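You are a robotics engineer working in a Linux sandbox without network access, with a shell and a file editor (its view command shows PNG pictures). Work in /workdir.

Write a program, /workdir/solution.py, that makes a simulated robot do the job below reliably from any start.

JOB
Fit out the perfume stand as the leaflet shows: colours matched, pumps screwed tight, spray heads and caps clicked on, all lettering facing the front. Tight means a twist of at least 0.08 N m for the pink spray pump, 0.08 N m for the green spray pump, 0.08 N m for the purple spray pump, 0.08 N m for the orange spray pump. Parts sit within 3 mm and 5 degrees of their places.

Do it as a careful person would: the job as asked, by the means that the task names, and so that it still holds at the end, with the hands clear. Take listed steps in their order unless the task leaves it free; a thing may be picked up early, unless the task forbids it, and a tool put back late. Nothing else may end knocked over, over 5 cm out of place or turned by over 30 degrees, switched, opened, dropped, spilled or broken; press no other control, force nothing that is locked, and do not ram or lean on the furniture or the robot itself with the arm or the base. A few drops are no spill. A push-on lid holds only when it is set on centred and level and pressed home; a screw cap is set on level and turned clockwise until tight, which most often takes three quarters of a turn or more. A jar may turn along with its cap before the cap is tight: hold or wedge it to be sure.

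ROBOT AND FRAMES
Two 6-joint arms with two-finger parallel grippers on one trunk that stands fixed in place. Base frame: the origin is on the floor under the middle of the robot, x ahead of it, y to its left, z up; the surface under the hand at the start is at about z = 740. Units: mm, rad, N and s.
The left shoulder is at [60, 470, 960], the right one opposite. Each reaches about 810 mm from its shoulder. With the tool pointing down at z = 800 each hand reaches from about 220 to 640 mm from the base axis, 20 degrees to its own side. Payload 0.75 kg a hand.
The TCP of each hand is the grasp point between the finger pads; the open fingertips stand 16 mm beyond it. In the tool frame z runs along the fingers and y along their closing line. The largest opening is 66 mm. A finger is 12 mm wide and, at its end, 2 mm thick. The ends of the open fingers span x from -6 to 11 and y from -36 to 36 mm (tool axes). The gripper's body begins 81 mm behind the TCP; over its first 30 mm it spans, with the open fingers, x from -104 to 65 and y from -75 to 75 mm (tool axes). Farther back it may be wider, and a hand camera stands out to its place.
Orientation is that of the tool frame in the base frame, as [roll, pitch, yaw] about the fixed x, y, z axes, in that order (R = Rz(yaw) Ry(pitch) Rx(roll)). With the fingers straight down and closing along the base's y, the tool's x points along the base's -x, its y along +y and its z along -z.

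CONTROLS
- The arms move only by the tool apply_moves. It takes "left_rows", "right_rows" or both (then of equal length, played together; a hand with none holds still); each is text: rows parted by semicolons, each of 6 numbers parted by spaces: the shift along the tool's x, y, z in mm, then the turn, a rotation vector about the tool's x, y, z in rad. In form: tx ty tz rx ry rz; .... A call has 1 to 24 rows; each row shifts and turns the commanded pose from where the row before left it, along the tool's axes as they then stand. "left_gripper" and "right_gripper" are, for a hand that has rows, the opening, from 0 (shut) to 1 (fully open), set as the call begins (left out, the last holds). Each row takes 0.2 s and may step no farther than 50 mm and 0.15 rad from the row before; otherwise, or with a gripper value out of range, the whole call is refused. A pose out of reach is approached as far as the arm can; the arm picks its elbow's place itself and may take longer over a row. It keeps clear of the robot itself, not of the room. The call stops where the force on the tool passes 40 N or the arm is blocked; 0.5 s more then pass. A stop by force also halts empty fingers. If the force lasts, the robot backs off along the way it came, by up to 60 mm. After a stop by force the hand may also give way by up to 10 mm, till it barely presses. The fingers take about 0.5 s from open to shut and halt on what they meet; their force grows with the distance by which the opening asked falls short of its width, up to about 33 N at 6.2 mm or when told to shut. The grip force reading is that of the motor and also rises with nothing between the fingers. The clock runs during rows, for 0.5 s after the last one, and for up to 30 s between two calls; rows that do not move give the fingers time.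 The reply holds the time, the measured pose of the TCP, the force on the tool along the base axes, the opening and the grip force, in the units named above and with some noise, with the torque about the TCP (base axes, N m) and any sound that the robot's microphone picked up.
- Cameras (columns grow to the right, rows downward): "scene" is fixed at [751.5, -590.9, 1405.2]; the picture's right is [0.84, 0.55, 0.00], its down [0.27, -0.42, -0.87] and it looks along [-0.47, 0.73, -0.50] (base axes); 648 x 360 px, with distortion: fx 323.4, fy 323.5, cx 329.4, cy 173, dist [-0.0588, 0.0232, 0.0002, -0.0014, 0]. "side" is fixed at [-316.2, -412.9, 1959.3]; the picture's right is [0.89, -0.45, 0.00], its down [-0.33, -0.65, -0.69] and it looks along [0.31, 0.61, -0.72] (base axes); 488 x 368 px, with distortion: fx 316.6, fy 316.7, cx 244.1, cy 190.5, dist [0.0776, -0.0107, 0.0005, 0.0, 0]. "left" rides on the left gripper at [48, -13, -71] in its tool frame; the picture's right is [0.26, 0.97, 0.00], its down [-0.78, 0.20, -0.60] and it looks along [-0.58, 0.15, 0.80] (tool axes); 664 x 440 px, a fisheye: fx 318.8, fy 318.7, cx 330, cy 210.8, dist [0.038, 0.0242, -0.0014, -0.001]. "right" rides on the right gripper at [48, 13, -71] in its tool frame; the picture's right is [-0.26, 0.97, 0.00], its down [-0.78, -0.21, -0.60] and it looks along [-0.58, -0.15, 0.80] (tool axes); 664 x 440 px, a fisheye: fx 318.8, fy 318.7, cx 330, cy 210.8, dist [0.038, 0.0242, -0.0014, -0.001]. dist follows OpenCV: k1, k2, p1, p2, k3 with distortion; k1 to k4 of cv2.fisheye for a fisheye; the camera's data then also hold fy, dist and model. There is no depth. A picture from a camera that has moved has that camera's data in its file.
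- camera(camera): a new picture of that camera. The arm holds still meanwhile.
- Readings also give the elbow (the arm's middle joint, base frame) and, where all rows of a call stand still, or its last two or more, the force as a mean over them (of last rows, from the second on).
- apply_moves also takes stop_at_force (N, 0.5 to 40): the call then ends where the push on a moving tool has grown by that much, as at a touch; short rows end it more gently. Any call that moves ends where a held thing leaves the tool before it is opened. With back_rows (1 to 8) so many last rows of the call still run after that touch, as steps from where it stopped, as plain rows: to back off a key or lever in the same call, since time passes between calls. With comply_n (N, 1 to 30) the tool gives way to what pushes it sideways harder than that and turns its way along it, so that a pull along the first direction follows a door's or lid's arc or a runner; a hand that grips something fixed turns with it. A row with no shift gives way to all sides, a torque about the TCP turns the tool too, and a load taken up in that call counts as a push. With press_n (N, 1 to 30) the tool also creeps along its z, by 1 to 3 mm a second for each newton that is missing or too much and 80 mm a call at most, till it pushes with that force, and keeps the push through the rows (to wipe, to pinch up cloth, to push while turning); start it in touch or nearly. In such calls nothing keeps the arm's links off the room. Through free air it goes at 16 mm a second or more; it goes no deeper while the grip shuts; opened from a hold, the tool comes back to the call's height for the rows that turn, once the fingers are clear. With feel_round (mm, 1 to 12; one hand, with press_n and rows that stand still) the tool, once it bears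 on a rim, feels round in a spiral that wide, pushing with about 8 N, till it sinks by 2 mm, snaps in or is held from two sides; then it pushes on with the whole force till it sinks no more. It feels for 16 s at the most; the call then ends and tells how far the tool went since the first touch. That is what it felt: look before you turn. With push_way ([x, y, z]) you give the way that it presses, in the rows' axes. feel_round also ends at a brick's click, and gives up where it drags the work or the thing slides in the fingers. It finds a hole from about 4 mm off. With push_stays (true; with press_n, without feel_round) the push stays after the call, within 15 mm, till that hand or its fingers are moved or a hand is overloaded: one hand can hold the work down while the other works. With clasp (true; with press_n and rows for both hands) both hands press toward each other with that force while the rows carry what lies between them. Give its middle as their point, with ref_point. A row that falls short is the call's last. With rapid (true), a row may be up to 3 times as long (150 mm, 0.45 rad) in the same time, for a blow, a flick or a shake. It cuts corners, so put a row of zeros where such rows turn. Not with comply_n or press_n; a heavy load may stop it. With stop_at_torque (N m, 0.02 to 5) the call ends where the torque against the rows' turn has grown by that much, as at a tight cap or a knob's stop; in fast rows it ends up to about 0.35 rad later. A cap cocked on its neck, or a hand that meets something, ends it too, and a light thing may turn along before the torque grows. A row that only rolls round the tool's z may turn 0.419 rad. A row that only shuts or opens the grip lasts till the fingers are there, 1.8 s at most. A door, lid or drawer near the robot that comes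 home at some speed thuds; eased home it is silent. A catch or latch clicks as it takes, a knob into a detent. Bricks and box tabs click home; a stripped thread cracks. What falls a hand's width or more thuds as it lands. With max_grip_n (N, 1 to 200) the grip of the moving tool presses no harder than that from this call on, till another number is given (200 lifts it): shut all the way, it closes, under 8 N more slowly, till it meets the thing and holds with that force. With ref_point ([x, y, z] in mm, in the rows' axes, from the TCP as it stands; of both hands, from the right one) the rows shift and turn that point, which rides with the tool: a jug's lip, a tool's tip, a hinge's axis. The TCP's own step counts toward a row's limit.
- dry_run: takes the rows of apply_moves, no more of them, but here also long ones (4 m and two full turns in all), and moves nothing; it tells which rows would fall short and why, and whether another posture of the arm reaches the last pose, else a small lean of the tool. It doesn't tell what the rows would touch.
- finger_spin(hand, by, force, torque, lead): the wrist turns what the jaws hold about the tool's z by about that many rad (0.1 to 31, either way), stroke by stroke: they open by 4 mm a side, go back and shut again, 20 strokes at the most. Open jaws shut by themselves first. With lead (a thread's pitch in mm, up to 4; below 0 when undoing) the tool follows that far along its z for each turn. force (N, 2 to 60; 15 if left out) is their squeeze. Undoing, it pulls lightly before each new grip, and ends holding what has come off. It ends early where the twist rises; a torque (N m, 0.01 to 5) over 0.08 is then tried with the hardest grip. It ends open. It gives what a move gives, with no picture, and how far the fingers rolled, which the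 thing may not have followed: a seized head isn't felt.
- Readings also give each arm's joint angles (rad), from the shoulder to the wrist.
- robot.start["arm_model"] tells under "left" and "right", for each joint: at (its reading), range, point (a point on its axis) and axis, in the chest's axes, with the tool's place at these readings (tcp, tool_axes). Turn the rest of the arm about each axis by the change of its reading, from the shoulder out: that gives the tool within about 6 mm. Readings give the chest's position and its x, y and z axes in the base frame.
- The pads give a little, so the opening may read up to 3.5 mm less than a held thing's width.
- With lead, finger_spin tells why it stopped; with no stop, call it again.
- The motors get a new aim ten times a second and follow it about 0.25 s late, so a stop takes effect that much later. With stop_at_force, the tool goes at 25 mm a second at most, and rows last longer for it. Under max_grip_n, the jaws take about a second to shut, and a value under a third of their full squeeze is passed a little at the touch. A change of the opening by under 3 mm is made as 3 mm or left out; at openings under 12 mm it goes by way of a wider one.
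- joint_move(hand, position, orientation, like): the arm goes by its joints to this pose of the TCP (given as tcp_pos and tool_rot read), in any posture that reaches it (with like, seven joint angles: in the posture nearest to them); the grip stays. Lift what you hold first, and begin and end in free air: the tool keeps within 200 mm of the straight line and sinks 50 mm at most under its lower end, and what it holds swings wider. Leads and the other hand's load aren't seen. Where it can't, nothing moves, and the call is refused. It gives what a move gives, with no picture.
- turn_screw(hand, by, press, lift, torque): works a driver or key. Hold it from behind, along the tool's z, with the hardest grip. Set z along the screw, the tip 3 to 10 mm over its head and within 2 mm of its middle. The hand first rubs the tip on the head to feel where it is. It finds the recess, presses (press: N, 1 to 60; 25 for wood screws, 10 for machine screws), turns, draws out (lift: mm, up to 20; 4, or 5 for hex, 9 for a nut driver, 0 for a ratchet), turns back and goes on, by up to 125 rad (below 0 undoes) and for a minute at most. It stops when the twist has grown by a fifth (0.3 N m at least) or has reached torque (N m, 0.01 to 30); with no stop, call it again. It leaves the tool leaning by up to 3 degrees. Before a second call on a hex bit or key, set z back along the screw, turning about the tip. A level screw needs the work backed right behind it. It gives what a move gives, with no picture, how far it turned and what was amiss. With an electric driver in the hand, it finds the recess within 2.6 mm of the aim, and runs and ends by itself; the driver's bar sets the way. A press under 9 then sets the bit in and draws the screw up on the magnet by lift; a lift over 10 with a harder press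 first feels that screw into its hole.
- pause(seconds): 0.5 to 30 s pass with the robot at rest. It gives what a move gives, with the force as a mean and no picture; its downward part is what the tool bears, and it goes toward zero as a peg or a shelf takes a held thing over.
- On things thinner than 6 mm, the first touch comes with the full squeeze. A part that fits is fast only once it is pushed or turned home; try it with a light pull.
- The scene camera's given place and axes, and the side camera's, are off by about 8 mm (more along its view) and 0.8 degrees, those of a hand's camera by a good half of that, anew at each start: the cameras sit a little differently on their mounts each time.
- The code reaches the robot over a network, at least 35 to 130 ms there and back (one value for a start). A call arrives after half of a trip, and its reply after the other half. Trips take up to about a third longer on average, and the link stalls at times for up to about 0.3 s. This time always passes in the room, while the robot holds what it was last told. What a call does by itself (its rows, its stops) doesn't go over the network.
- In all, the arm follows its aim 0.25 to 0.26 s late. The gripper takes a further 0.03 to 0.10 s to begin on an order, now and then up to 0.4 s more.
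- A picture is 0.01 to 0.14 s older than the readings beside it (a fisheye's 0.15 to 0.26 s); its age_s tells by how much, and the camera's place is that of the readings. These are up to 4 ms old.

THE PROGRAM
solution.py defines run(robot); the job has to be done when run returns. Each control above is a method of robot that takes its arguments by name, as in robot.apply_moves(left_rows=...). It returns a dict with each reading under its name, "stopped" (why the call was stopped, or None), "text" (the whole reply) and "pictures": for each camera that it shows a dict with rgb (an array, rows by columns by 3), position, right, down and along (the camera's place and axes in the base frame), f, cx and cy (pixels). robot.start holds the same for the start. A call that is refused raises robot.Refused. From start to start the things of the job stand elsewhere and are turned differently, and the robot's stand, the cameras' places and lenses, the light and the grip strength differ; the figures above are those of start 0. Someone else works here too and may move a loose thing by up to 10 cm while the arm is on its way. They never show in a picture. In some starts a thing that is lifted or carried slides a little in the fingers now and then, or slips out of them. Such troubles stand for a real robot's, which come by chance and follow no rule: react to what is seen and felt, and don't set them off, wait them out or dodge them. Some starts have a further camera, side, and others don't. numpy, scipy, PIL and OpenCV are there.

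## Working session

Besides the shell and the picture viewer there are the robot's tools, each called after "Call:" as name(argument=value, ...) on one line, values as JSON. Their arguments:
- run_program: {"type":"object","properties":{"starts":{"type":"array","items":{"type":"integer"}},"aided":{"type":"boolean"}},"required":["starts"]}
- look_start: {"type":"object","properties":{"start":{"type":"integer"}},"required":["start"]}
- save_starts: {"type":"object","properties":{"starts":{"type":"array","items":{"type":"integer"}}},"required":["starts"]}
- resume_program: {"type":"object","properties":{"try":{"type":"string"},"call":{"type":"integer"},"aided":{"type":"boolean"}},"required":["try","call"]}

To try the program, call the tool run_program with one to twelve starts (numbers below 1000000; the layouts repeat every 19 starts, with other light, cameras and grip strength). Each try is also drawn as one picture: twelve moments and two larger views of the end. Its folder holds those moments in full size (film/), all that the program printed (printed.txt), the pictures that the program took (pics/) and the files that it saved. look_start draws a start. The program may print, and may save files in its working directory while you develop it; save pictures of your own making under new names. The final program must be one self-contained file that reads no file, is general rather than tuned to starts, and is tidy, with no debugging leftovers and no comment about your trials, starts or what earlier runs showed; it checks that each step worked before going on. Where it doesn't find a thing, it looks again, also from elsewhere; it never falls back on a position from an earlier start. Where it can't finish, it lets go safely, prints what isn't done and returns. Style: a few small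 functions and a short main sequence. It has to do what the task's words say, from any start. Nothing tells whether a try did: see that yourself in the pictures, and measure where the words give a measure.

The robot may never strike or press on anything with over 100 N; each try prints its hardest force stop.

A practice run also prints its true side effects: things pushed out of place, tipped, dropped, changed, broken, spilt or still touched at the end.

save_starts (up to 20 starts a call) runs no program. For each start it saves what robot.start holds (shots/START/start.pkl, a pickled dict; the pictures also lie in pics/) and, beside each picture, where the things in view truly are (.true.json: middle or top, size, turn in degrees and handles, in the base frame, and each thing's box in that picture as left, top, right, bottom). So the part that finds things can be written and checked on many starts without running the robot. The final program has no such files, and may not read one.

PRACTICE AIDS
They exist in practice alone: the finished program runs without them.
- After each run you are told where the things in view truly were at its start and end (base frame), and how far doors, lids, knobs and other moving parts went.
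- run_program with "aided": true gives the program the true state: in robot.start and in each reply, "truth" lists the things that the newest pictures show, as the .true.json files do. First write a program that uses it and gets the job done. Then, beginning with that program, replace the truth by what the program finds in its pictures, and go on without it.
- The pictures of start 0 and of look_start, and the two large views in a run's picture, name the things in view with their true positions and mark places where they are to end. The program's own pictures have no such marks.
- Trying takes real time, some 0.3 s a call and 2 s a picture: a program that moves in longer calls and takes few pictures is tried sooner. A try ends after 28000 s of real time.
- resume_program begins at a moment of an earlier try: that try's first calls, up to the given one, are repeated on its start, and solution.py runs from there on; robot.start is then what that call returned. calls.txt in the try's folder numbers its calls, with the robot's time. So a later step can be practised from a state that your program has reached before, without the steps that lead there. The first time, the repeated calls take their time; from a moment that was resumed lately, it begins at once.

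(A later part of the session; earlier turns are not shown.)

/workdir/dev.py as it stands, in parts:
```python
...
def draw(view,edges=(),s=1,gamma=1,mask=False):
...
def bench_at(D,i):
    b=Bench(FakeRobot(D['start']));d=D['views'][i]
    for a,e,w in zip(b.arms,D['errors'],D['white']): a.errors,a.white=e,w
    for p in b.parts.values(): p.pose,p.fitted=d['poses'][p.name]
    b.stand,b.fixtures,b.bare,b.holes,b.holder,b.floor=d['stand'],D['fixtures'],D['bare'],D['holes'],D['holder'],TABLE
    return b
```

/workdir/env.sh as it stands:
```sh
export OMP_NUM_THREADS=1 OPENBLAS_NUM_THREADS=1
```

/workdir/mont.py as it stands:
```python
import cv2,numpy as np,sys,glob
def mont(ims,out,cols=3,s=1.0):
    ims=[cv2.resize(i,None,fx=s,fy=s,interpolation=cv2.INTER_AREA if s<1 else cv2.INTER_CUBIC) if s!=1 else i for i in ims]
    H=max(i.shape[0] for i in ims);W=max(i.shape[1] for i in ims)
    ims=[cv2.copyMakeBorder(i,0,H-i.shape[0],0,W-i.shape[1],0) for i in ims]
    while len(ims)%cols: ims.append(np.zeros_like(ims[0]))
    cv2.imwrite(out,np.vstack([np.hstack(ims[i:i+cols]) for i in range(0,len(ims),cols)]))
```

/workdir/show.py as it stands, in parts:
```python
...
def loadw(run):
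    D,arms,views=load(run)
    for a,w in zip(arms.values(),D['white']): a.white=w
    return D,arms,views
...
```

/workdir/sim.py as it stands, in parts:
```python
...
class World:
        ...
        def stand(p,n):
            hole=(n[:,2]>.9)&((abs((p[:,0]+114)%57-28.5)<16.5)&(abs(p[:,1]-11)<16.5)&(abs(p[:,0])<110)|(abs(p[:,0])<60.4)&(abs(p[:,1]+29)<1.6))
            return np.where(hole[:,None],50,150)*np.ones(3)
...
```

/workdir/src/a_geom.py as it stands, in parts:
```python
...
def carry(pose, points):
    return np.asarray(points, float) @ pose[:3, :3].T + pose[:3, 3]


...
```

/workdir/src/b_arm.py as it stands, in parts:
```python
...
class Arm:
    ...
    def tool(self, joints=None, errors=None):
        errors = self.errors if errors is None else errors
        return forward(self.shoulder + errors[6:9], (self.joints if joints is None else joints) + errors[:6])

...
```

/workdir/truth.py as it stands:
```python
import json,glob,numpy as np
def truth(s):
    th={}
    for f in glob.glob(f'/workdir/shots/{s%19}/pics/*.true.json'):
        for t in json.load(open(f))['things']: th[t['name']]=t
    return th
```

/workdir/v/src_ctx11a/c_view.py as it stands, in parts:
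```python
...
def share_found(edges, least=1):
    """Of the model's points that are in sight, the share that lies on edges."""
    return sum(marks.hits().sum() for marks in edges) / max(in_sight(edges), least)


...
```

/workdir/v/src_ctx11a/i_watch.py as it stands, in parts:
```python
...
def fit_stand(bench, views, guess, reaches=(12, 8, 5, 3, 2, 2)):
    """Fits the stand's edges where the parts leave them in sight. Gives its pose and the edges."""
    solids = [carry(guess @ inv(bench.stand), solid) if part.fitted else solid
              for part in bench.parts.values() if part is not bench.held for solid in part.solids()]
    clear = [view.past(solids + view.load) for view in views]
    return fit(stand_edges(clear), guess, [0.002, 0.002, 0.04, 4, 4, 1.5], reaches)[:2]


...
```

Call:
run_program(starts=[121,123,124,125,126,127,128,129,130,131,144,163], aided=true)

```text
start 121: the program ran to its end; ended at 1210 s after 738 calls; force stops 0; side effects: none; picture: runs/023_start121/film.png
truly, at the start (base frame, mm): tester stand middle [413.0, 46.0, 755.0], turned -83.0 degrees; pink perfume bottle middle [519.0, 353.0, 783.0], turned 125.0 degrees; green perfume bottle middle [465.0, 271.0, 783.0], turned -88.0 degrees; purple perfume bottle middle [582.0, 318.0, 756.0], turned -136.0 degrees; orange perfume bottle middle [394.0, 267.0, 783.0], turned -74.0 degrees; name plate middle [335.0, 290.0, 760.0], turned -90.0 degrees; pink spray pump middle [488.0, -182.0, 791.0], turned -90.0 degrees; pink spray head middle [348.0, -271.0, 755.0], turned -90.0 degrees; pink perfume cap middle [413.0, -227.0, 767.0], turned -90.0 degrees; green spray pump middle [488.0, -272.0, 791.0], turned -90.0 degrees; green spray head middle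 [349.0, -136.0, 755.0], turned -90.0 degrees; green perfume cap middle [413.0, -182.0, 767.0], turned -90.0 degrees; purple spray pump middle [489.0, -137.0, 791.0], turned -90.0 degrees; purple spray head middle [348.0, -226.0, 755.0], turned -90.0 degrees; purple perfume cap middle [413.0, -272.0, 767.0], turned -90.0 degrees; orange spray pump middle [488.0, -227.0, 791.0], turned -90.0 degrees
truly, at the end (base frame, mm): tester stand middle [413.0, 46.0, 755.0], turned -83.0 degrees; pink perfume bottle middle [413.0, 132.0, 785.0], turned -83.0 degrees; green perfume bottle middle [420.0, 76.0, 785.0], turned -83.0 degrees; purple perfume bottle middle [427.0, 19.0, 785.0], turned -84.0 degrees; orange perfume bottle middle [434.0, -38.0, 785.0], turned -85.0 degrees; name plate middle [384.0, 42.0, 772.0], turned -83.0 degrees; pink spray pump middle [413.0, 132.0, 798.0], turned 160.0 degrees; pink perfume cap middle [413.0, 132.0, 829.0], turned -116.0 degrees; green spray pump middle [420.0, 76.0, 798.0], turned 157.0 degrees; green perfume cap middle [420.0, 76.0, 829.0], turned -130.0 degrees; purple spray pump middle [427.0, 19.0, 798.0], turned 96.0 degrees; purple perfume cap middle [427.0, 19.0, 829.0], turned -115.0 degrees; orange spray pump middle [434.0, -38.0, 798.0], turned 106.0 degrees; orange perfume cap middle [434.0, -38.0, 829.0], turned -87.0 degrees; blue towel middle [426.0, -686.0, 745.0], its own corners [[421.0, -741.0, 748.0], [291.0, -855.0, 743.0], [533.0, -857.0, 743.0], [579.0, -559.0, 743.0]], 72% lying open; bottle board middle [419.0, 290.0, 748.0], turned -90.0 degrees
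Not done: nothing

start 123: the program ran to its end; ended at 1652 s after 1038 calls; force stops 0; side effects: none; picture: runs/023_start123/film.png
truly, at the start (base frame, mm): tester stand middle [475.0, 56.0, 755.0], turned -98.0 degrees; pink perfume bottle middle [639.0, 304.0, 775.0], turned 159.0 degrees; green perfume bottle middle [422.0, 346.0, 783.0], turned 11.0 degrees; purple perfume bottle middle [602.0, 220.0, 756.0], turned 49.0 degrees; orange perfume bottle middle [429.0, 280.0, 783.0], turned -107.0 degrees; name plate middle [366.0, 326.0, 760.0], turned -100.0 degrees; pink spray pump middle [483.0, -172.0, 761.0], turned -142.0 degrees; pink spray head middle [394.0, -261.0, 755.0], turned -160.0 degrees; pink perfume cap middle [444.0, -214.0, 767.0], turned -92.0 degrees; green spray pump middle [518.0, -261.0, 791.0], turned -92.0 degrees; green spray head middle [382.0, -122.0, 755.0], turned -92.0 degrees; green perfume cap middle [446.0, -169.0, 767.0], turned -92.0 degrees; purple spray pump middle [522.0, -126.0, 791.0], turned -92.0 degrees; purple spray head middle [379.0, -212.0, 755.0], turned -92.0 degrees; purple perfume cap middle [443.0, -259.0, 767.0], turned -92.0 degrees; orange spray pump middle [519.0, -216.0, 791.0], turned -92.0 degrees
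truly, at the end (base frame, mm): tester stand middle [475.0, 56.0, 755.0], turned -98.0 degrees; pink perfume bottle middle [498.0, 138.0, 785.0], turned -98.0 degrees; green perfume bottle middle [489.0, 82.0, 785.0], turned -98.0 degrees; purple perfume bottle middle [482.0, 26.0, 785.0], turned -99.0 degrees; orange perfume bottle middle [473.0, -31.0, 785.0], turned -98.0 degrees; name plate middle [447.0, 60.0, 772.0], turned -98.0 degrees; pink spray pump middle [498.0, 138.0, 798.0], turned -48.0 degrees; pink perfume cap middle [498.0, 138.0, 829.0], turned -76.0 degrees; green spray pump middle [489.0, 82.0, 798.0], turned 170.0 degrees; green perfume cap middle [489.0, 82.0, 829.0], turned -115.0 degrees; purple perfume cap middle [482.0, 26.0, 829.0], turned -37.0 degrees; orange perfume cap middle [473.0, -31.0, 829.0], turned -92.0 degrees; bottle board middle [449.0, 312.0, 748.0], turned -100.0 degrees; blue towel middle [476.0, -686.0, 745.0], its own corners [[471.0, -741.0, 748.0], [341.0, -855.0, 743.0], [583.0, -857.0, 743.0], [629.0, -558.0, 743.0]], 72% lying open; pump board middle [450.0, -192.0, 771.0], turned -92.0 degrees
the orange bottle does not go into its seat
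the left hand did not get to its place
the fingers did not close well on the purple pump
the purple cap does not go into its seat
Not done: nothing

start 124: the program ran to its end; ended at 1240 s after 807 calls; force stops 0; side effects: none; picture: runs/023_start124/film.png
truly, at the start (base frame, mm): tester stand middle [316.0, 55.0, 755.0], turned -140.0 degrees; pink perfume bottle middle [401.0, 330.0, 783.0], turned 121.0 degrees; green perfume bottle middle [291.0, 401.0, 756.0], turned 167.0 degrees; purple perfume bottle middle [445.0, 247.0, 756.0], turned -89.0 degrees; orange perfume bottle middle [242.0, 300.0, 783.0], turned 79.0 degrees; name plate middle [209.0, 286.0, 760.0], turned -92.0 degrees; pink spray pump middle [390.0, -187.0, 791.0], turned -90.0 degrees; pink spray head middle [250.0, -277.0, 755.0], turned -90.0 degrees; pink perfume cap middle [315.0, -232.0, 767.0], turned -90.0 degrees; green spray pump middle [390.0, -277.0, 791.0], turned -90.0 degrees; green spray head middle [250.0, -142.0, 755.0], turned -90.0 degrees; green perfume cap middle [315.0, -187.0, 767.0], turned -90.0 degrees; purple spray pump middle [356.0, -111.0, 753.0], turned 156.0 degrees; purple spray head middle [250.0, -232.0, 755.0], turned -90.0 degrees; purple perfume cap middle [315.0, -277.0, 767.0], turned -90.0 degrees; orange spray pump middle [390.0, -232.0, 791.0], turned -90.0 degrees
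truly, at the end (base frame, mm): tester stand middle [316.0, 55.0, 755.0], turned -140.0 degrees; pink perfume bottle middle [388.0, 101.0, 785.0], turned -140.0 degrees; green perfume bottle middle [344.0, 65.0, 785.0], turned -140.0 degrees; purple perfume bottle middle [301.0, 28.0, 785.0], turned -139.0 degrees; orange perfume bottle middle [258.0, -9.0, 785.0], turned -141.0 degrees; name plate middle [297.0, 76.0, 772.0], turned -140.0 degrees; pink spray pump middle [388.0, 101.0, 798.0], turned 145.0 degrees; pink perfume cap middle [388.0, 101.0, 829.0], turned -126.0 degrees; green spray pump middle [344.0, 65.0, 798.0], turned 122.0 degrees; green perfume cap middle [344.0, 65.0, 829.0], turned -112.0 degrees; purple spray pump middle [301.0, 28.0, 798.0], turned 11.0 degrees; purple perfume cap middle [301.0, 28.0, 829.0], turned -49.0 degrees; orange spray pump middle [258.0, -9.0, 798.0], turned 129.0 degrees; orange perfume cap middle [258.0, -9.0, 829.0], turned -71.0 degrees; blue towel middle [326.0, -686.0, 745.0], its own corners [[321.0, -741.0, 748.0], [191.0, -855.0, 743.0], [433.0, -857.0, 743.0], [479.0, -559.0, 743.0]], 72% lying open; bottle board middle [292.0, 284.0, 748.0], turned -92.0 degrees
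the orange head does not go into its seat
Not done: nothing

start 125: the program ran to its end; ended at 1842 s after 1105 calls; force stops 0; side effects: none; picture: runs/023_start125/film.png
truly, at the start (base frame, mm): tester stand middle [452.0, 92.0, 755.0], turned 102.0 degrees; pink perfume bottle middle [643.0, 391.0, 775.0], turned 45.0 degrees; green perfume bottle middle [376.0, 419.0, 783.0], turned -176.0 degrees; purple perfume bottle middle [491.0, 254.0, 756.0], turned -153.0 degrees; orange perfume bottle middle [383.0, 301.0, 783.0], turned -142.0 degrees; name plate middle [313.0, 327.0, 760.0], turned -74.0 degrees; pink spray pump middle [474.0, -141.0, 791.0], turned -91.0 degrees; pink spray head middle [333.0, -229.0, 755.0], turned -91.0 degrees; pink perfume cap middle [398.0, -185.0, 767.0], turned -91.0 degrees; green spray pump middle [473.0, -231.0, 791.0], turned -91.0 degrees; green spray head middle [335.0, -94.0, 755.0], turned -91.0 degrees; green perfume cap middle [399.0, -140.0, 767.0], turned -91.0 degrees; purple spray pump middle [447.0, -92.0, 763.0], turned -113.0 degrees; purple spray head middle [333.0, -184.0, 755.0], turned -91.0 degrees; purple perfume cap middle [398.0, -230.0, 767.0], turned -91.0 degrees; orange spray pump middle [473.0, -186.0, 791.0], turned -91.0 degrees
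truly, at the end (base frame, mm): tester stand middle [452.0, 92.0, 755.0], turned 102.0 degrees; pink perfume bottle middle [460.0, 6.0, 785.0], turned 102.0 degrees; green perfume bottle middle [448.0, 62.0, 785.0], turned 102.0 degrees; purple perfume bottle middle [436.0, 117.0, 785.0], turned 101.0 degrees; orange perfume bottle middle [424.0, 173.0, 785.0], turned 102.0 degrees; name plate middle [286.0, 263.0, 745.0], turned -83.0 degrees; pink spray pump middle [460.0, 6.0, 798.0], turned 85.0 degrees; pink perfume cap middle [460.0, 6.0, 829.0], turned -106.0 degrees; green spray pump middle [448.0, 62.0, 798.0], turned 148.0 degrees; green perfume cap middle [448.0, 62.0, 829.0], turned -121.0 degrees; purple spray pump middle [436.0, 117.0, 798.0], turned -45.0 degrees; purple perfume cap middle [436.0, 117.0, 829.0], turned -12.0 degrees; orange spray pump middle [424.0, 173.0, 798.0], turned 180.0 degrees; orange perfume cap middle [424.0, 173.0, 829.0], turned -41.0 degrees; bottle board middle [395.0, 351.0, 748.0], turned -73.0 degrees; blue towel middle [426.0, -636.0, 745.0], its own corners [[420.0, -691.0, 748.0], [291.0, -805.0, 743.0], [533.0, -807.0, 743.0], [579.0, -509.0, 743.0]], 72% lying open
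the purple bottle is not where it was
the left arm was stopped in row 3 (left hand): the held thing left the tool; the commanded pose is now the measured one
the left arm was stopped in row 8 (left hand): the held thing left the tool; the commanded pose is now the measured one
the gold plate is not to be seen
the gold plate is not where it was
the gold plate is not to be seen
the gold plate is not to be seen
the gold plate is not to be seen
the gold plate is not to be seen
the gold plate is not where it was
Not done: gold plate

start 126: the program ran to its end; ended at 1376 s after 881 calls; force stops 0; side effects: none; picture: runs/023_start126/film.png
truly, at the start (base frame, mm): tester stand middle [408.0, -43.0, 755.0], turned -103.0 degrees; pink perfume bottle middle [659.0, 238.0, 775.0], turned 107.0 degrees; green perfume bottle middle [415.0, 231.0, 783.0], turned -149.0 degrees; purple perfume bottle middle [476.0, 246.0, 783.0], turned -127.0 degrees; orange perfume bottle middle [355.0, 204.0, 783.0], turned -59.0 degrees; name plate middle [303.0, 200.0, 760.0], turned -94.0 degrees; pink spray pump middle [490.0, -287.0, 791.0], turned -90.0 degrees; pink spray head middle [350.0, -377.0, 755.0], turned -90.0 degrees; pink perfume cap middle [415.0, -332.0, 767.0], turned -90.0 degrees; green spray pump middle [490.0, -377.0, 791.0], turned -90.0 degrees; green spray head middle [336.0, -228.0, 755.0], turned -66.0 degrees; green perfume cap middle [415.0, -287.0, 767.0], turned -90.0 degrees; purple spray pump middle [490.0, -243.0, 791.0], turned -90.0 degrees; purple spray head middle [338.0, -346.0, 755.0], turned -33.0 degrees; purple perfume cap middle [415.0, -377.0, 767.0], turned -90.0 degrees; orange spray pump middle [490.0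, -332.0, 791.0], turned -90.0 degrees
truly, at the end (base frame, mm): tester stand middle [408.0, -44.0, 755.0], turned -103.0 degrees; pink perfume bottle middle [437.0, 37.0, 785.0], turned -103.0 degrees; green perfume bottle middle [424.0, -18.0, 785.0], turned -103.0 degrees; purple perfume bottle middle [412.0, -74.0, 785.0], turned -104.0 degrees; orange perfume bottle middle [400.0, -129.0, 785.0], turned -104.0 degrees; name plate middle [379.0, -38.0, 772.0], turned -103.0 degrees; pink spray pump middle [437.0, 37.0, 798.0], turned 119.0 degrees; pink perfume cap middle [437.0, 37.0, 829.0], turned -109.0 degrees; green spray pump middle [424.0, -18.0, 798.0], turned 125.0 degrees; green perfume cap middle [424.0, -18.0, 829.0], turned -62.0 degrees; purple spray pump middle [412.0, -74.0, 798.0], turned 110.0 degrees; purple perfume cap middle [412.0, -74.0, 829.0], turned -60.0 degrees; orange spray pump middle [400.0, -129.0, 798.0], turned 121.0 degrees; orange perfume cap middle [400.0, -129.0, 829.0], turned 160.0 degrees; pump board middle [442.0, -321.0, 771.0], turned -93.0 degrees; bottle board middle [388.0, 194.0, 748.0], turned -94.0 degrees
the fingers did not close well on the green head
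the green head is not where it was
the purple head is not where it was
things are not as they seemed
things are not as they seemed
the pink cap is not where it was
the green cap is not where it was
the purple cap is not where it was
the left arm was stopped in row 5 (left hand): the held thing left the tool; the commanded pose is now the measured one
Not done: nothing

start 127: the program ran to its end; ended at 2201 s after 1612 calls; force stops 0; side effects: pf lavender head is still touched; picture: runs/023_start127/film.png
truly, at the start (base frame, mm): tester stand middle [413.0, 91.0, 755.0], turned -92.0 degrees; pink perfume bottle middle [536.0, 232.0, 775.0], turned 151.0 degrees; green perfume bottle middle [390.0, 397.0, 783.0], turned -67.0 degrees; purple perfume bottle middle [533.0, 342.0, 783.0], turned 92.0 degrees; orange perfume bottle middle [274.0, 400.0, 756.0], turned 80.0 degrees; name plate middle [349.0, 349.0, 760.0], turned -87.0 degrees; pink spray pump middle [490.0, -138.0, 791.0], turned -90.0 degrees; pink spray head middle [350.0, -228.0, 755.0], turned -90.0 degrees; pink perfume cap middle [415.0, -183.0, 767.0], turned -90.0 degrees; green spray pump middle [490.0, -228.0, 791.0], turned -90.0 degrees; green spray head middle [350.0, -93.0, 755.0], turned -90.0 degrees; green perfume cap middle [415.0, -138.0, 767.0], turned -90.0 degrees; purple spray pump middle [490.0, -93.0, 791.0], turned -90.0 degrees; purple spray head middle [350.0, -182.0, 755.0], turned -90.0 degrees; purple perfume cap middle [415.0, -228.0, 767.0], turned -90.0 degrees; orange spray pump middle [490.0, -183.0, 791.0], turned -90.0 degrees
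truly, at the end (base frame, mm): tester stand middle [413.0, 92.0, 755.0], turned -92.0 degrees; pink perfume bottle middle [427.0, 177.0, 785.0], turned -94.0 degrees; green perfume bottle middle [425.0, 120.0, 785.0], turned -93.0 degrees; purple perfume bottle middle [422.0, 63.0, 785.0], turned -92.0 degrees; orange perfume bottle middle [420.0, 6.0, 785.0], turned -92.0 degrees; name plate middle [349.0, 349.0, 760.0], turned -87.0 degrees; pink spray pump middle [427.0, 177.0, 798.0], turned 165.0 degrees; pink spray head middle [427.0, 177.0, 835.0], turned -34.0 degrees; pink perfume cap middle [415.0, -183.0, 767.0], turned -90.0 degrees; green spray pump middle [425.0, 120.0, 798.0], turned 75.0 degrees; green spray head middle [305.0, 41.0, 747.0], turned -84.0 degrees; green perfume cap middle [415.0, -138.0, 767.0], turned -90.0 degrees; purple spray pump middle [422.0, 63.0, 798.0], turned 84.0 degrees; purple spray head middle [414.0, 39.0, 858.0], turned -123.0 degrees; purple perfume cap middle [414.0, -228.0, 767.0], turned -90.0 degrees; orange spray pump middle [420.0, 6.0, 798.0], turned 103.0 degrees
the left arm was stopped in row 3 (left hand): the held thing left the tool; the commanded pose is now the measured one
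the green head does not go into its seat
the green head does not go into its seat
the purple head does not go into its seat
the purple head does not go into its seat
the orange head does not go into its seat
the orange head does not go into its seat
the green head does not go into its seat
the green head does not go into its seat
the purple head does not go into its seat
the purple head does not go into its seat

start 128: the program ran to its end; ended at 1419 s after 909 calls; force stops 0; side effects: none; picture: runs/023_start128/film.png
truly, at the start (base frame, mm): tester stand middle [456.0, -11.0, 755.0], turned -79.0 degrees; pink perfume bottle middle [578.0, 122.0, 775.0], turned 130.0 degrees; green perfume bottle middle [451.0, 381.0, 756.0], turned 22.0 degrees; purple perfume bottle middle [668.0, 286.0, 775.0], turned 108.0 degrees; orange perfume bottle middle [423.0, 223.0, 783.0], turned -164.0 degrees; name plate middle [385.0, 240.0, 760.0], turned -90.0 degrees; pink spray pump middle [540.0, -237.0, 791.0], turned -90.0 degrees; pink spray head middle [400.0, -327.0, 755.0], turned -90.0 degrees; pink perfume cap middle [465.0, -282.0, 767.0], turned -90.0 degrees; green spray pump middle [540.0, -327.0, 791.0], turned -90.0 degrees; green spray head middle [400.0, -192.0, 755.0], turned -90.0 degrees; green perfume cap middle [465.0, -237.0, 767.0], turned -90.0 degrees; purple spray pump middle [540.0, -192.0, 791.0], turned -90.0 degrees; purple spray head middle [400.0, -282.0, 755.0], turned -90.0 degrees; purple perfume cap middle [465.0, -327.0, 767.0], turned -90.0 degrees; orange spray pump middle [540.0, -282.0, 791.0], turned -90.0 degrees
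truly, at the end (base frame, mm): tester stand middle [456.0, -11.0, 755.0], turned -79.0 degrees; pink perfume bottle middle [451.0, 76.0, 785.0], turned -79.0 degrees; green perfume bottle middle [461.0, 19.0, 785.0], turned -79.0 degrees; purple perfume bottle middle [473.0, -36.0, 785.0], turned -80.0 degrees; orange perfume bottle middle [484.0, -93.0, 785.0], turned -80.0 degrees; name plate middle [428.0, -17.0, 772.0], turned -79.0 degrees; pink spray pump middle [451.0, 76.0, 798.0], turned 158.0 degrees; pink spray head middle [451.0, 76.0, 835.0], turned 104.0 degrees; pink perfume cap middle [451.0, 76.0, 829.0], turned -155.0 degrees; green spray pump middle [461.0, 19.0, 798.0], turned 133.0 degrees; green spray head middle [461.0, 19.0, 835.0], turned -139.0 degrees; green perfume cap middle [461.0, 19.0, 829.0], turned -31.0 degrees; purple spray pump middle [473.0, -36.0, 798.0], turned 121.0 degrees; purple spray head middle [473.0, -36.0, 835.0], turned -32.0 degrees; purple perfume cap middle [473.0, -36.0, 829.0], turned -68.0 degrees; orange spray pump middle [484.0, -93.0, 798.0], turned 115.0 degrees
the left arm was stopped in row 7 (left hand): the held thing left the tool; the commanded pose is now the measured one
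the pink cap does not go into its seat
Not done: nothing

start 129: the program ran to its end; ended at 1553 s after 936 calls; force stops 0; side effects: none; picture: runs/023_start129/film.png
truly, at the start (base frame, mm): tester stand middle [512.0, 140.0, 755.0], turned -105.0 degrees; pink perfume bottle middle [572.0, 391.0, 783.0], turned 131.0 degrees; green perfume bottle middle [436.0, 464.0, 783.0], turned -70.0 degrees; purple perfume bottle middle [637.0, 382.0, 756.0], turned -100.0 degrees; orange perfume bottle middle [465.0, 341.0, 783.0], turned 143.0 degrees; name plate middle [395.0, 396.0, 760.0], turned -83.0 degrees; pink spray pump middle [540.0, -88.0, 791.0], turned -90.0 degrees; pink spray head middle [381.0, -197.0, 755.0], turned -116.0 degrees; pink perfume cap middle [465.0, -133.0, 767.0], turned -90.0 degrees; green spray pump middle [540.0, -178.0, 791.0], turned -90.0 degrees; green spray head middle [400.0, -43.0, 755.0], turned -90.0 degrees; green perfume cap middle [465.0, -88.0, 767.0], turned -90.0 degrees; purple spray pump middle [540.0, -43.0, 791.0], turned -90.0 degrees; purple spray head middle [400.0, -133.0, 755.0], turned -90.0 degrees; purple perfume cap middle [465.0, -178.0, 767.0], turned -90.0 degrees; orange spray pump middle [540.0, -133.0, 791.0], turned -90.0 degrees
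truly, at the end (base frame, mm): tester stand middle [512.0, 140.0, 755.0], turned -105.0 degrees; pink perfume bottle middle [544.0, 220.0, 785.0], turned -105.0 degrees; green perfume bottle middle [529.0, 164.0, 785.0], turned -106.0 degrees; purple perfume bottle middle [514.0, 109.0, 785.0], turned -105.0 degrees; orange perfume bottle middle [500.0, 54.0, 785.0], turned -105.0 degrees; name plate middle [484.0, 148.0, 772.0], turned -105.0 degrees; pink spray pump middle [544.0, 220.0, 798.0], turned 63.0 degrees; pink perfume cap middle [544.0, 220.0, 829.0], turned -31.0 degrees; green spray pump middle [529.0, 164.0, 798.0], turned 139.0 degrees; green perfume cap middle [529.0, 164.0, 829.0], turned -31.0 degrees; purple spray pump middle [514.0, 109.0, 798.0], turned 76.0 degrees; purple perfume cap middle [514.0, 109.0, 829.0], turned -46.0 degrees; orange spray pump middle [500.0, 54.0, 798.0], turned 70.0 degrees; orange perfume cap middle [500.0, 54.0, 829.0], turned -59.0 degrees; bottle board middle [477.0, 407.0, 748.0], turned -83.0 degrees; blue towel middle [476.0, -586.0, 745.0], its own corners [[470.0, -641.0, 748.0], [341.0, -755.0, 743.0], [583.0, -757.0, 743.0], [629.0, -459.0, 743.0]], 72% lying open
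the purple bottle is not where it was
the purple bottle is not in its seat
things are not as they seemed
Not done: nothing

start 130: the program ran to its end; ended at 1210 s after 794 calls; force stops 0; side effects: none; picture: runs/023_start130/film.png
truly, at the start (base frame, mm): tester stand middle [308.0, -8.0, 755.0], turned -116.0 degrees; pink perfume bottle middle [464.0, 306.0, 775.0], turned 167.0 degrees; green perfume bottle middle [303.0, 296.0, 783.0], turned -20.0 degrees; purple perfume bottle middle [374.0, 259.0, 783.0], turned 74.0 degrees; orange perfume bottle middle [305.0, 205.0, 783.0], turned -97.0 degrees; name plate middle [235.0, 240.0, 760.0], turned -90.0 degrees; pink spray pump middle [390.0, -237.0, 791.0], turned -90.0 degrees; pink spray head middle [250.0, -328.0, 755.0], turned -90.0 degrees; pink perfume cap middle [315.0, -283.0, 767.0], turned -90.0 degrees; green spray pump middle [390.0, -328.0, 791.0], turned -90.0 degrees; green spray head middle [250.0, -193.0, 755.0], turned -90.0 degrees; green perfume cap middle [315.0, -238.0, 767.0], turned -90.0 degrees; purple spray pump middle [390.0, -193.0, 791.0], turned -90.0 degrees; purple spray head middle [250.0, -283.0, 755.0], turned -90.0 degrees; purple perfume cap middle [316.0, -344.0, 761.0], turned 166.0 degrees; orange spray pump middle [390.0, -283.0, 791.0], turned -90.0 degrees
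truly, at the end (base frame, mm): tester stand middle [308.0, -8.0, 755.0], turned -116.0 degrees; pink perfume bottle middle [354.0, 64.0, 785.0], turned -116.0 degrees; green perfume bottle middle [330.0, 12.0, 785.0], turned -116.0 degrees; purple perfume bottle middle [305.0, -38.0, 785.0], turned -116.0 degrees; orange perfume bottle middle [281.0, -90.0, 785.0], turned -116.0 degrees; name plate middle [282.0, 5.0, 772.0], turned -116.0 degrees; pink spray pump middle [354.0, 64.0, 798.0], turned 131.0 degrees; pink spray head middle [354.0, 64.0, 835.0], turned -146.0 degrees; pink perfume cap middle [354.0, 64.0, 829.0], turned -120.0 degrees; green spray pump middle [330.0, 12.0, 798.0], turned 124.0 degrees; green spray head middle [330.0, 12.0, 835.0], turned -82.0 degrees; green perfume cap middle [330.0, 12.0, 829.0], turned -79.0 degrees; purple spray pump middle [305.0, -38.0, 798.0], turned 114.0 degrees; purple spray head middle [305.0, -38.0, 835.0], turned -69.0 degrees; purple perfume cap middle [305.0, -38.0, 829.0], turned 165.0 degrees; orange spray pump middle [281.0, -90.0, 798.0], turned 106.0 degrees
the purple cap does not go into its seat
Not done: nothing

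start 131: the program ran to its end; ended at 1172 s after 748 calls; force stops 0; side effects: none; picture: runs/023_start131/film.png
truly, at the start (base frame, mm): tester stand middle [318.0, 84.0, 755.0], turned -101.0 degrees; pink perfume bottle middle [493.0, 362.0, 775.0], turned -12.0 degrees; green perfume bottle middle [298.0, 381.0, 783.0], turned -101.0 degrees; purple perfume bottle middle [462.0, 231.0, 756.0], turned -135.0 degrees; orange perfume bottle middle [302.0, 311.0, 783.0], turned -94.0 degrees; name plate middle [230.0, 342.0, 760.0], turned -87.0 degrees; pink spray pump middle [390.0, -138.0, 791.0], turned -90.0 degrees; pink spray head middle [250.0, -228.0, 755.0], turned -90.0 degrees; pink perfume cap middle [315.0, -183.0, 767.0], turned -90.0 degrees; green spray pump middle [390.0, -228.0, 791.0], turned -90.0 degrees; green spray head middle [250.0, -93.0, 755.0], turned -90.0 degrees; green perfume cap middle [315.0, -138.0, 767.0], turned -90.0 degrees; purple spray pump middle [390.0, -93.0, 791.0], turned -90.0 degrees; purple spray head middle [250.0, -183.0, 755.0], turned -90.0 degrees; purple perfume cap middle [302.0, -246.0, 761.0], turned -165.0 degrees; orange spray pump middle [390.0, -183.0, 791.0], turned -90.0 degrees
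truly, at the end (base frame, mm): tester stand middle [318.0, 84.0, 755.0], turned -101.0 degrees; pink perfume bottle middle [345.0, 165.0, 785.0], turned -101.0 degrees; green perfume bottle middle [334.0, 109.0, 785.0], turned -101.0 degrees; purple perfume bottle middle [323.0, 54.0, 785.0], turned -101.0 degrees; orange perfume bottle middle [313.0, -3.0, 785.0], turned -101.0 degrees; name plate middle [289.0, 90.0, 772.0], turned -101.0 degrees; pink perfume cap middle [345.0, 165.0, 829.0], turned -102.0 degrees; green perfume cap middle [334.0, 109.0, 829.0], turned -29.0 degrees; purple perfume cap middle [323.0, 54.0, 829.0], turned 121.0 degrees; orange spray pump middle [313.0, -3.0, 798.0], turned 109.0 degrees; orange perfume cap middle [313.0, -3.0, 829.0], turned -44.0 degrees; blue towel middle [326.0, -636.0, 745.0], its own corners [[320.0, -691.0, 748.0], [191.0, -805.0, 743.0], [433.0, -807.0, 743.0], [479.0, -509.0, 743.0]], 72% lying open; bottle board middle [315.0, 348.0, 748.0], turned -87.0 degrees; pump board middle [321.0, -162.0, 771.0], turned -91.0 degrees; mask brush middle [405.0, -874.0, 814.0], turned -90.0 degrees; serum bottle middle [325.0, -874.0, 783.0], turned -90.0 degrees
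things are not as they seemed
Not done: nothing

start 144: the program ran to its end; ended at 1746 s after 1122 calls; force stops 1, the hardest at 40 N; side effects: none; picture: runs/023_start144/film.png
truly, at the start (base frame, mm): tester stand middle [452.0, 92.0, 755.0], turned 102.0 degrees; pink perfume bottle middle [643.0, 391.0, 775.0], turned 45.0 degrees; green perfume bottle middle [376.0, 419.0, 783.0], turned -176.0 degrees; purple perfume bottle middle [491.0, 254.0, 756.0], turned -153.0 degrees; orange perfume bottle middle [383.0, 301.0, 783.0], turned -142.0 degrees; name plate middle [313.0, 327.0, 760.0], turned -74.0 degrees; pink spray pump middle [474.0, -141.0, 791.0], turned -91.0 degrees; pink spray head middle [333.0, -229.0, 755.0], turned -91.0 degrees; pink perfume cap middle [398.0, -185.0, 767.0], turned -91.0 degrees; green spray pump middle [473.0, -231.0, 791.0], turned -91.0 degrees; green spray head middle [335.0, -94.0, 755.0], turned -91.0 degrees; green perfume cap middle [399.0, -140.0, 767.0], turned -91.0 degrees; purple spray pump middle [447.0, -92.0, 763.0], turned -113.0 degrees; purple spray head middle [333.0, -184.0, 755.0], turned -91.0 degrees; purple perfume cap middle [398.0, -230.0, 767.0], turned -91.0 degrees; orange spray pump middle [473.0, -186.0, 791.0], turned -91.0 degrees
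truly, at the end (base frame, mm): tester stand middle [452.0, 92.0, 755.0], turned 102.0 degrees; pink perfume bottle middle [459.0, 6.0, 785.0], turned 102.0 degrees; green perfume bottle middle [447.0, 61.0, 785.0], turned 102.0 degrees; purple perfume bottle middle [436.0, 118.0, 785.0], turned 102.0 degrees; orange perfume bottle middle [424.0, 173.0, 785.0], turned 102.0 degrees; name plate middle [481.0, 98.0, 772.0], turned 102.0 degrees; pink perfume cap middle [459.0, 6.0, 829.0], turned -106.0 degrees; green spray pump middle [447.0, 61.0, 798.0], turned 146.0 degrees; green perfume cap middle [447.0, 61.0, 829.0], turned -122.0 degrees; purple perfume cap middle [436.0, 118.0, 829.0], turned 20.0 degrees; orange perfume cap middle [424.0, 173.0, 829.0], turned -144.0 degrees; bottle board middle [394.0, 352.0, 748.0], turned -74.0 degrees; blue towel middle [426.0, -636.0, 745.0], its own corners [[420.0, -691.0, 748.0], [291.0, -805.0, 743.0], [533.0, -807.0, 743.0], [579.0, -509.0, 743.0]], 72% lying open
the left arm was stopped in row 8 (left hand): the held thing left the tool; the commanded pose is now the measured one
the right arm was stopped in row 2 (right hand): the force on the tool passed its limit at 40 N (the readings are from after the stop); the commanded pose is now the measured one
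the purple head is not where it was
the purple head does not go into its seat
Not done: nothing

start 163: the program ran to its end; ended at 1330 s after 804 calls; force stops 0; side effects: none; picture: runs/023_start163/film.png
truly, at the start (base frame, mm): tester stand middle [452.0, 92.0, 755.0], turned 102.0 degrees; pink perfume bottle middle [643.0, 391.0, 775.0], turned 45.0 degrees; green perfume bottle middle [376.0, 419.0, 783.0], turned -176.0 degrees; purple perfume bottle middle [491.0, 254.0, 756.0], turned -153.0 degrees; orange perfume bottle middle [383.0, 301.0, 783.0], turned -142.0 degrees; name plate middle [313.0, 327.0, 760.0], turned -74.0 degrees; pink spray pump middle [474.0, -141.0, 791.0], turned -91.0 degrees; pink spray head middle [333.0, -229.0, 755.0], turned -91.0 degrees; pink perfume cap middle [398.0, -185.0, 767.0], turned -91.0 degrees; green spray pump middle [473.0, -231.0, 791.0], turned -91.0 degrees; green spray head middle [335.0, -94.0, 755.0], turned -91.0 degrees; green perfume cap middle [399.0, -140.0, 767.0], turned -91.0 degrees; purple spray pump middle [447.0, -92.0, 763.0], turned -113.0 degrees; purple spray head middle [333.0, -184.0, 755.0], turned -91.0 degrees; purple perfume cap middle [398.0, -230.0, 767.0], turned -91.0 degrees; orange spray pump middle [473.0, -186.0, 791.0], turned -91.0 degrees
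truly, at the end (base frame, mm): tester stand middle [452.0, 92.0, 755.0], turned 102.0 degrees; pink perfume bottle middle [459.0, 6.0, 785.0], turned 102.0 degrees; green perfume bottle middle [447.0, 62.0, 785.0], turned 101.0 degrees; purple perfume bottle middle [436.0, 117.0, 785.0], turned 102.0 degrees; orange perfume bottle middle [424.0, 173.0, 785.0], turned 102.0 degrees; name plate middle [481.0, 98.0, 772.0], turned 102.0 degrees; pink perfume cap middle [459.0, 6.0, 829.0], turned -122.0 degrees; green spray pump middle [447.0, 62.0, 798.0], turned 146.0 degrees; green perfume cap middle [447.0, 62.0, 829.0], turned -122.0 degrees; purple spray pump middle [436.0, 117.0, 798.0], turned -32.0 degrees; purple perfume cap middle [436.0, 117.0, 829.0], turned -13.0 degrees; orange perfume cap middle [424.0, 173.0, 829.0], turned -115.0 degrees; bottle board middle [394.0, 351.0, 748.0], turned -74.0 degrees; blue towel middle [426.0, -636.0, 745.0], its own corners [[420.0, -691.0, 748.0], [291.0, -805.0, 743.0], [533.0, -807.0, 743.0], [579.0, -509.0, 743.0]], 72% lying open
Not done: nothing
```

```bash
cd /workdir && . ./env.sh && awk '/TRANSFER pink head/{f=1} f' runs/023_start127/trace.txt | grep -v " lead " | cut -c1-150 | awk '{ $2=""; print }' | sed 's/  */ /g' | head -105
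```

```text
c603 v132 TRANSFER pink head right lean [0. 0.] False [275. 0. 740.]
c608 v134 locate pink head [-1.19 -0.34 -0.84] [-0. 0.01 2.21] 2.01
c611 v134 glide [ -2.44 -6.23 -10.42] [1.07 0.18 0.28]
c612 v134 glide [-3.03 0.25 -8.19] [ 0.44 -0.28 0.57]
c613 v134 grip 11.80 23.00
c616 v135 hold pink head [0.1 0.05 2.38] [ 0.02 -1.01 0. ] [0.67] 30 11.80
c618 v135 glide [ 0.39 -5.53 -12.59] [0.06 1.33 1.29]
c619 v135 glide [-0.57 -2.46 -9.22] [-0.44 0.14 -0.22]
c620 v135 push 2 -1.70 (-4.00 -7.00 6.60) 0
c623 v135 plan 0.10
c623 v135 TRANSFER pink head left lean [0.36 0.04] True [424.33 177.62 828.97]
c628 v137 locate pink head [0.07 0.37 3.2 ] [ 0. 0. -1.86] 1.53
c631 v137 glide [ 2.51 -4.85 -6.87] [ 0.34 0.73 -1.78]
c632 v137 glide [-1.23 -2.2 -6.26] [0.41 0.31 0.53]
c633 v137 grip 11.80 22.90
c638 v139 hold pink head [-0.43 0.04 -0.61] [-0.09 -1.16 -0.01] [0.93] 58 11.80
c638 v139 stand [-0.47 0.88 0.26] [-0.05 0.03 0.01] 0.96 201
c638 v139 stack pink pump [-0.53 -0.7 0.7 ] 0.78 0.86 35
c640 v140 hold pink head [-0.03 0.03 0.1 ] [-0. -0.45 0. ] [0.85] 20 11.80
c642 v140 glide [ -5.65 0.15 -11.41] [1.43 0.27 0.72]
c643 v140 glide [-2.35 0.37 -8.69] [-0.51 0.24 0.26]
c644 v140 glide [ 1.71 1.37 -4.27] [ 0.26 -0.37 0.36]
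c645 v140 TEXT None heard: snap
c645 v140 push 9 -2.39 (6.30 -5.00 15.10) 1
c648 v140 plan 3.10
c648 v140 TRANSFER green head left lean [20. 19.95] True [421.28 121.63 829.56]
c652 v142 locate green head [-0.67 0.25 1.7 ] [-0.01 0.01 -1.08] 1.83
c655 v142 glide [ -5.38 3.05 -34.77] [ 0.98 -0.32 0.61]
c656 v142 glide [ 0.25 -1.98 -9.31] [-0.6 0.34 0.93]
c657 v142 grip 11.80 23.20
c662 v144 hold green head [-0.27 -0.02 -0.84] [ 0.04 -0.59 -0. ] [0.68] 56 11.80
c662 v144 stand [-0.19 -6.76 -0.44] [-0.01 -0. -0.14] 0.69 83
c662 v144 stack green pump [-0.46 -2.01 0.35] 0.14 0.13 52
c664 v145 hold green head [-0.28 -0.06 0.22] [ 0.01 -0.28 -0.01] [0.63] 27 11.80
c666 v145 glide [ -6.24 1.97 -14.44] [ 1.67 -0.6 0.67]
c667 v145 glide [-2.44 1.43 -8.63] [-0.04 -0.41 0.2 ]
c668 v145 glide [ 1.2 1.69 -4.18] [ 0.21 -0.61 2.3 ]
c669 v145 push 9 -1.70 (9.10 -8.60 14.90) 1
c670 v145 push 14 -1.93 (8.80 -9.10 19.50) 1
c671 v145 push 19 -2.11 (10.60 -10.20 22.20) 1
c677 v147 hold green head [-0.04 0.08 0.04] [ 0.01 -0.52 0. ] [0.69] 54 11.80
c677 v147 stand [-0.25 -0.16 0.54] [-0.01 0.02 0.22] 0.76 75
c677 v147 stack green pump [-0.09 -0.09 -0.22] 0.13 0.09 53
c679 v148 hold green head [-0.25 0.25 0.51] [ 0.02 -0.74 -0. ] [0.59 0.44 0.38 0.52 0.4 0.34 0.06 0.04 0.05] 39 11.80
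c681 v148 glide [ -5.63 1.92 -14.22] [ 1.07 -0.35 -0.26]
c682 v148 glide [-1.88 1.1 -7.72] [ 0.47 -0.46 0.17]
c683 v148 glide [-0.56 0.48 -4.15] [-0.11 -0.11 1.39]
c684 v148 push 9 4.95 (3.50 -2.50 20.80) 1
c685 v148 push 14 4.86 (3.90 -4.20 23.40) 1
c686 v148 push 19 4.86 (6.20 -7.30 28.30) 1
c692 v150 hold green head [-0.2 -0.08 0.1 ] [ 0.02 -0.33 0. ] [0.7] 54 11.80
c692 v150 stand [ 0.08 -6.03 -0.55] [-0.01 0. -0.01] 0.70 89
c692 v150 stack green pump [ 0.25 1.49 -0.34] 0.16 0.15 52
c694 v151 hold green head [-0.01 -0.05 0.05] [-0.01 0.14 0. ] [0.75] 28 11.80
c696 v151 glide [ -6.25 2.11 -13.97] [ 1.42 -0.59 0.91]
c697 v151 glide [-2.21 1.39 -8.87] [-0.2 -0.1 0.24]
c698 v151 glide [ 1.33 1.33 -4.23] [-0.26 -0.53 -0.26]
c699 v151 push 9 -1.46 (5.30 -6.60 11.80) 1
c700 v151 push 14 -1.86 (3.00 -4.50 17.60) 1
c701 v151 push 19 -1.96 (12.80 -15.00 23.60) 1
c707 v153 hold green head [ 0.02 0.02 -0.1 ] [ 0.03 -0.1 -0. ] [0.67] 54 11.80
c707 v153 stand [-0.19 -0.78 -0.34] [-0.01 0. -0.13] 0.69 81
c707 v153 stack green pump [ 0.36 -0.08 0.47] 0.17 0.13 52
c709 v154 hold green head [ 0.04 -0.01 0.05] [-0. 0.09 -0. ] [0.75] 28 11.80
c711 v154 glide [ 2.06 -5.5 -2.57] [ 1.91 -0.56 0.57]
c712 v154 glide [ -5.72 4.25 -12.63] [ 1.1 -0.59 1.8 ]
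c713 v154 glide [-1.17 0.67 -2.28] [-0.31 0.29 -1.18]
c714 v154 glide [ 2.91 -2.53 1.38] [-1.05 0.9 0.22]
c715 v154 push 9 -1.33 (6.80 -6.50 13.00) 1
c716 v154 push 14 -2.02 (6.90 -7.30 17.70) 1
c717 v154 push 19 -2.91 (9.50 -9.60 22.00) 1
c723 v156 hold green head [-0.11 -0.06 0.07] [ 0.03 -0.27 -0. ] [0.61] 56 11.80
c723 v156 stand [-0.17 0.22 0.26] [-0. 0.01 0.09] 0.63 81
c723 v156 stack green pump [-0.04 -0.21 -0.07] 0.15 0.17 52
c725 v157 hold green head [0.04 0.02 0.04] [-0.01 0.12 -0. ] [0.75] 28 11.80
c727 v157 glide [ -6.71 1.16 -13.75] [-0.42 -0.9 0.56]
c728 v157 glide [ 0.84 2.89 -8.53] [ 0.16 -0.52 -1.51]
c729 v157 glide [-0.23 0.52 -2.48] [-0.46 0.17 0.99]
c730 v157 push 9 -1.31 (7.10 -8.40 14.10) 1
c731 v157 push 14 -1.81 (3.00 -4.90 18.20) 1
c732 v157 push 19 -1.90 (13.60 -15.40 24.30) 1
c734 v157 TROUBLE the green head does not go into its seat
c738 v158 hold green head [ 0.37 -0.1 -0.79] [-0.01 0.61 0. ] [0.67] 27 11.80
c740 v158 glide [ 2.64 -5.51 -5.82] [-1.2 0.63 -0.64]
c741 v158 glide [ 3.38 -0.14 -7.39] [-0.66 -0.81 0.06]
c742 v158 push 2 1.87 (-2.40 3.60 8.20) 1
c745 v158 plan 0.40
c745 v158 TRANSFER green head left lean [0.22 0.1 ] True [420.57 107.21 829.22]
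c749 v160 locate green head [ 1.03 -0.93 -0.97] [-0. 0. 2.78] 1.63
c752 v160 glide [ 2.51 -7.03 -6.88] [-0.13 0.92 -1.15]
c753 v160 glide [ 0.77 -1.78 -6.91] [-0.36 0.6 0.06]
c754 v160 grip 12.20 23.00
c759 v162 hold green head [-0.33 0.1 -0.45] [ 0.1 -1.08 0. ] [0.78] 64 12.20
c759 v162 stand [-0.22 -6.73 0.12] [-0.01 0.01 -0.07] 0.73 180
c759 v162 stack green pump [-0.23 0.24 0.26] 0.14 0.09 34
c761 v163 hold green head [-0.06 0.01 0.1 ] [ 0.02 -0.39 0. ] [0.62] 21 12.20
c763 v163 glide [ -5.04 0.73 -10.53] [ 0.65 -0.94 -0.57]
c764 v163 glide [ 0.06 3.37 -8.1 ] [-0.11 -0.13 -0.27]
c765 v163 glide [-0.13 0.38 -4.78] [ 0.11 -0.48 1.52]
c766 v163 push 9 -7.59 (6.80 -7.80 12.20) 1
c767 v163 push 14 -7.79 (6.60 -6.80 22.00) 1
c768 v163 push 19 -7.80 (3.10 -4.70 24.90) 1
c774 v165 hold green head [ 0.07 -0.02 -0.11] [ 0.02 0.32 -0. ] [0.75] 63 12.20
c774 v165 stand [ 0.11 -0.9 -0.03] [-0.01 0. -0.02] 0.81 157
c774 v165 stack green pump [ 0.33 -0.44 0.23] 0.12 0.06 34
```

```bash
cd /workdir && . ./env.sh && cat src/d_stand.py | sed -n 1,62p; sed -n '/^class Edges/,$p' src/c_view.py
```

```text
# ---------------------------------------------------------------- the stand and the calibration on it

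POCKETS = np.array([((i - 1.5) * 57, 11, 0) for i in range(4)])
SLOT = np.array([0, -29, 0])


def segments(corners, counts):
    """Points and tangents along a chain of corners."""
    corners = np.array(corners, float)
    lines = [(a + (b - a) * np.arange(1, n + 1)[:, None] / (n + 1), np.tile(unit(b - a), (n, 1)))
             for a, b, n in zip(corners, corners[1:], counts)]
    return np.concatenate(lines, 1)


def rectangle(centre, x, y, z, counts):
    return segments(centre + np.array([(-x, -y, z), (x, -y, z), (x, y, z), (-x, y, z), (-x, -y, z)]), counts * 2)


RIM = rectangle(0, 120, 42.5, 0, (40, 14))
HOLES = np.concatenate([rectangle(p, 16.5, 16.5, -1.1, (8, 8)) for p in POCKETS]
                       + [rectangle(SLOT, 60.4, 1.6, -0.6, (24, 1))], 1)


def hole_edge(profile):
    return np.maximum(contrast(profile)[0], 0)


def stand_edges(views):
    return lambda pose, reach: [Edges(view, pose, *lines, strength, reach) for view in views
                                for lines, strength in ((RIM, any_edge), (HOLES, hole_edge))]


def stand_guesses(view, centre, span, yaws):
    """Likely poses of the stand, from its dark holes and its grey top in the picture seen from above."""
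    xs, ys = (c + np.arange(-span - 135, span + 136, 3.0) for c in centre[:2])
    image, free = view.from_above(level_grid(xs, ys, STAND_TOP))
    free = free.astype(np.float32)
    light = np.log(image.mean(2) + 10)
    dark = (cv2.GaussianBlur(light * free, (0, 0), 6) / (cv2.GaussianBlur(free, (0, 0), 6) + 1e-3) - light)
    warm = (image[..., 0] - image[..., 2]) / (image.max(2) + 5)
    grey = np.median(warm[free > 0]) - 0.08 - warm if free.any() else warm
    guesses = []
    for yaw in yaws:
        x, y, _ = np.moveaxis(carry(frame(-yaw * Z), level_grid(*[np.arange(-135, 136, 3.0)] * 2, 0)), -1, 0)
        top = (abs(x) < 120) & (abs(y) < 42.5)
        holes = top & ((abs((x + 114) % 57 - 28.5) < 16.5) & (abs(y - 11) < 16.5) | (abs(x) < 60) & (abs(y + 29) < 3))
        pattern = np.where(holes, 1, top * -holes.sum() / (top & ~holes).sum())
        outline = np.where(top, 1, -2.0 * ((abs(x) < 130) & (abs(y) < 52)))
        score = sum(cv2.matchTemplate(np.clip(seen, -top_value, top_value) * free, wanted.astype(np.float32), cv2.TM_CCORR)
                    for seen, top_value, wanted in ((dark, 0.5, pattern), (2 * grey, 0.1, outline)))
        i, j = np.unravel_index(score.argmax(), score.shape)
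        guesses.append((score.max(), frame(yaw * Z, (xs[i + 45], ys[j + 45], STAND_TOP))))
    return [pose for _, pose in sorted(guesses, key=lambda guess: -guess[0])]


def spot_stand(view, near=None):
    """The stand as one picture shows it, with its edges, or None."""
    guesses = (stand_guesses(view, (400, 20), 260, rad(np.arange(0, 360, 6)))[:6] if near is None else
               stand_guesses(view, near[:3, 3], 45, yaw_of(near) + rad(np.arange(-9, 10, 3)))[:2])
    fits = [fit(stand_edges([view]), guess, [0.05] * 3 + [15] * 3, (8, 6, 4, 3, 2, 2)) for guess in guesses]
class Edges:
    """Where a picture shows the edges on which given points of a model should lie."""

    def __init__(self, view, pose, points, tangents, strength, reach, free=None):
        pixels = view.project(carry(pose, points))
        along = unit(view.project(carry(pose, points + 0.05 * tangents)) - pixels)
        self.view, self.points, self.normals = view, points, along[:, ::-1] * [-1, 1]
        offsets = np.arange(-reach - 2.5, reach + 2.6, 0.5)
        lines = pixels[:, None] + offsets[:, None] * self.normals[:, None]
        profile = sum(sample(view.image, lines + side * along[:, None]) for side in (-1.2, 0, 1.2)) / 3
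        power, offsets = strength(profile), offsets[4:-4]
        peaks = np.where((power[:, 1:-1] >= power[:, 2:]) & (power[:, 1:-1] >= power[:, :-2]), power[:, 1:-1], 0)
        best = np.argmax(peaks * np.exp(-0.8 * (offsets[1:-1] / reach) ** 2), 1)
        a, b, c = (power[np.arange(len(best)), best + i] for i in range(3))
        self.offsets = offsets[best + 1] + 0.25 * np.clip((a - c) / (a - 2 * b + c - 1e-9), -1, 1)
        self.found = pixels + self.offsets[:, None] * self.normals
        self.free = sample(view.free if free is None else free, np.stack([pixels, self.found], 1)).min(1) > 0.99
        self.weights = np.clip((peaks[np.arange(len(best)), best] - 0.04) / 0.12, 0, 1) * self.free

    def misses(self, in_camera, zoom=None):
        return ((self.view.lens(carry(in_camera, self.points), zoom) - self.found) * self.normals).sum(1) * self.weights

    def hits(self):
        return (abs(self.offsets) < 1) & (self.weights > 0.4)


def in_sight(edges):
    return sum(marks.free.sum() for marks in edges)


def share_found(edges, least=1):
    """Of the model's points that are in sight, the share that lies on edges."""
    return sum(marks.hits().sum() for marks in edges) / max(in_sight(edges), least)


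def contrast(profile):
    """The step in brightness and in hue across each place of the profiles, relative to the brightness there."""
    inner, outer = profile[:, 2:-6], profile[:, 6:-2]
    step = (outer - inner) / ((outer + inner).mean(2, keepdims=True) / 2 + 15)
    return step.mean(2), norm(step - step.mean(2, keepdims=True), axis=2)


def any_edge(profile):
    bright, hue = contrast(profile)
    return np.hypot(0.7 * bright, 2 * hue)


def fit(match, pose, sigma, reaches, axes=None):
    """Moves a model onto its edges. Sigma holds the leeway: turns, then shifts, along the axes of a given pose."""
    axes = shift(*pose[:3, 3]) if axes is None else axes

    def moved(x):
        return axes @ frame(x[:3], x[3:]) @ inv(axes) @ pose

    x, sigma = np.zeros(6), np.array(sigma, float)
    for reach in reaches:
        edges = match(moved(x), reach)
        x, spread = least_squares(lambda x: np.concatenate([e.misses(inv(e.view.eye) @ moved(x)) for e in edges]),
                                  sigma, max(reach / 5, 0.5), 1, x)
    return moved(x), match(moved(x), 2), np.sqrt(np.diag(spread))
```

```bash
cd /workdir && . ./env.sh && cat > t71.py <<'E'
import dev
from show import *
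run=sys.argv[1];ids=list(map(int,sys.argv[2:]))
D,arms,views=loadw(run);b=bench_at(D,ids[0]);d=D['views'][ids[0]]
b.held=next((p for p in b.parts.values() if p.name==d['held']),None);b.hold=d['hold']
vs=[views[i] for i in ids]
for v in vs: v.load=[] if b.held is None else [carry(v.arm.tool(v.joints)@b.hold,c) for c,_ in b.held.pieces]
pose,edges=fit_stand(b,vs,b.stand);print(pose[:3,3]-b.stand[:3,3],share_found(edges))
ims=[]
for v,i in zip(vs,ids):
    for e in edges:
        if e.view.index==i: e.view=v
    ims.append(draw(v,edges,1.2)[::-1,::-1])
cv2.imwrite('v/show.png',np.hstack(ims))
E
timeout 100 python t71.py 023_start127 142 143
```

```text
[-0.09 -6.93 -0.54] 0.6987951807228916
```

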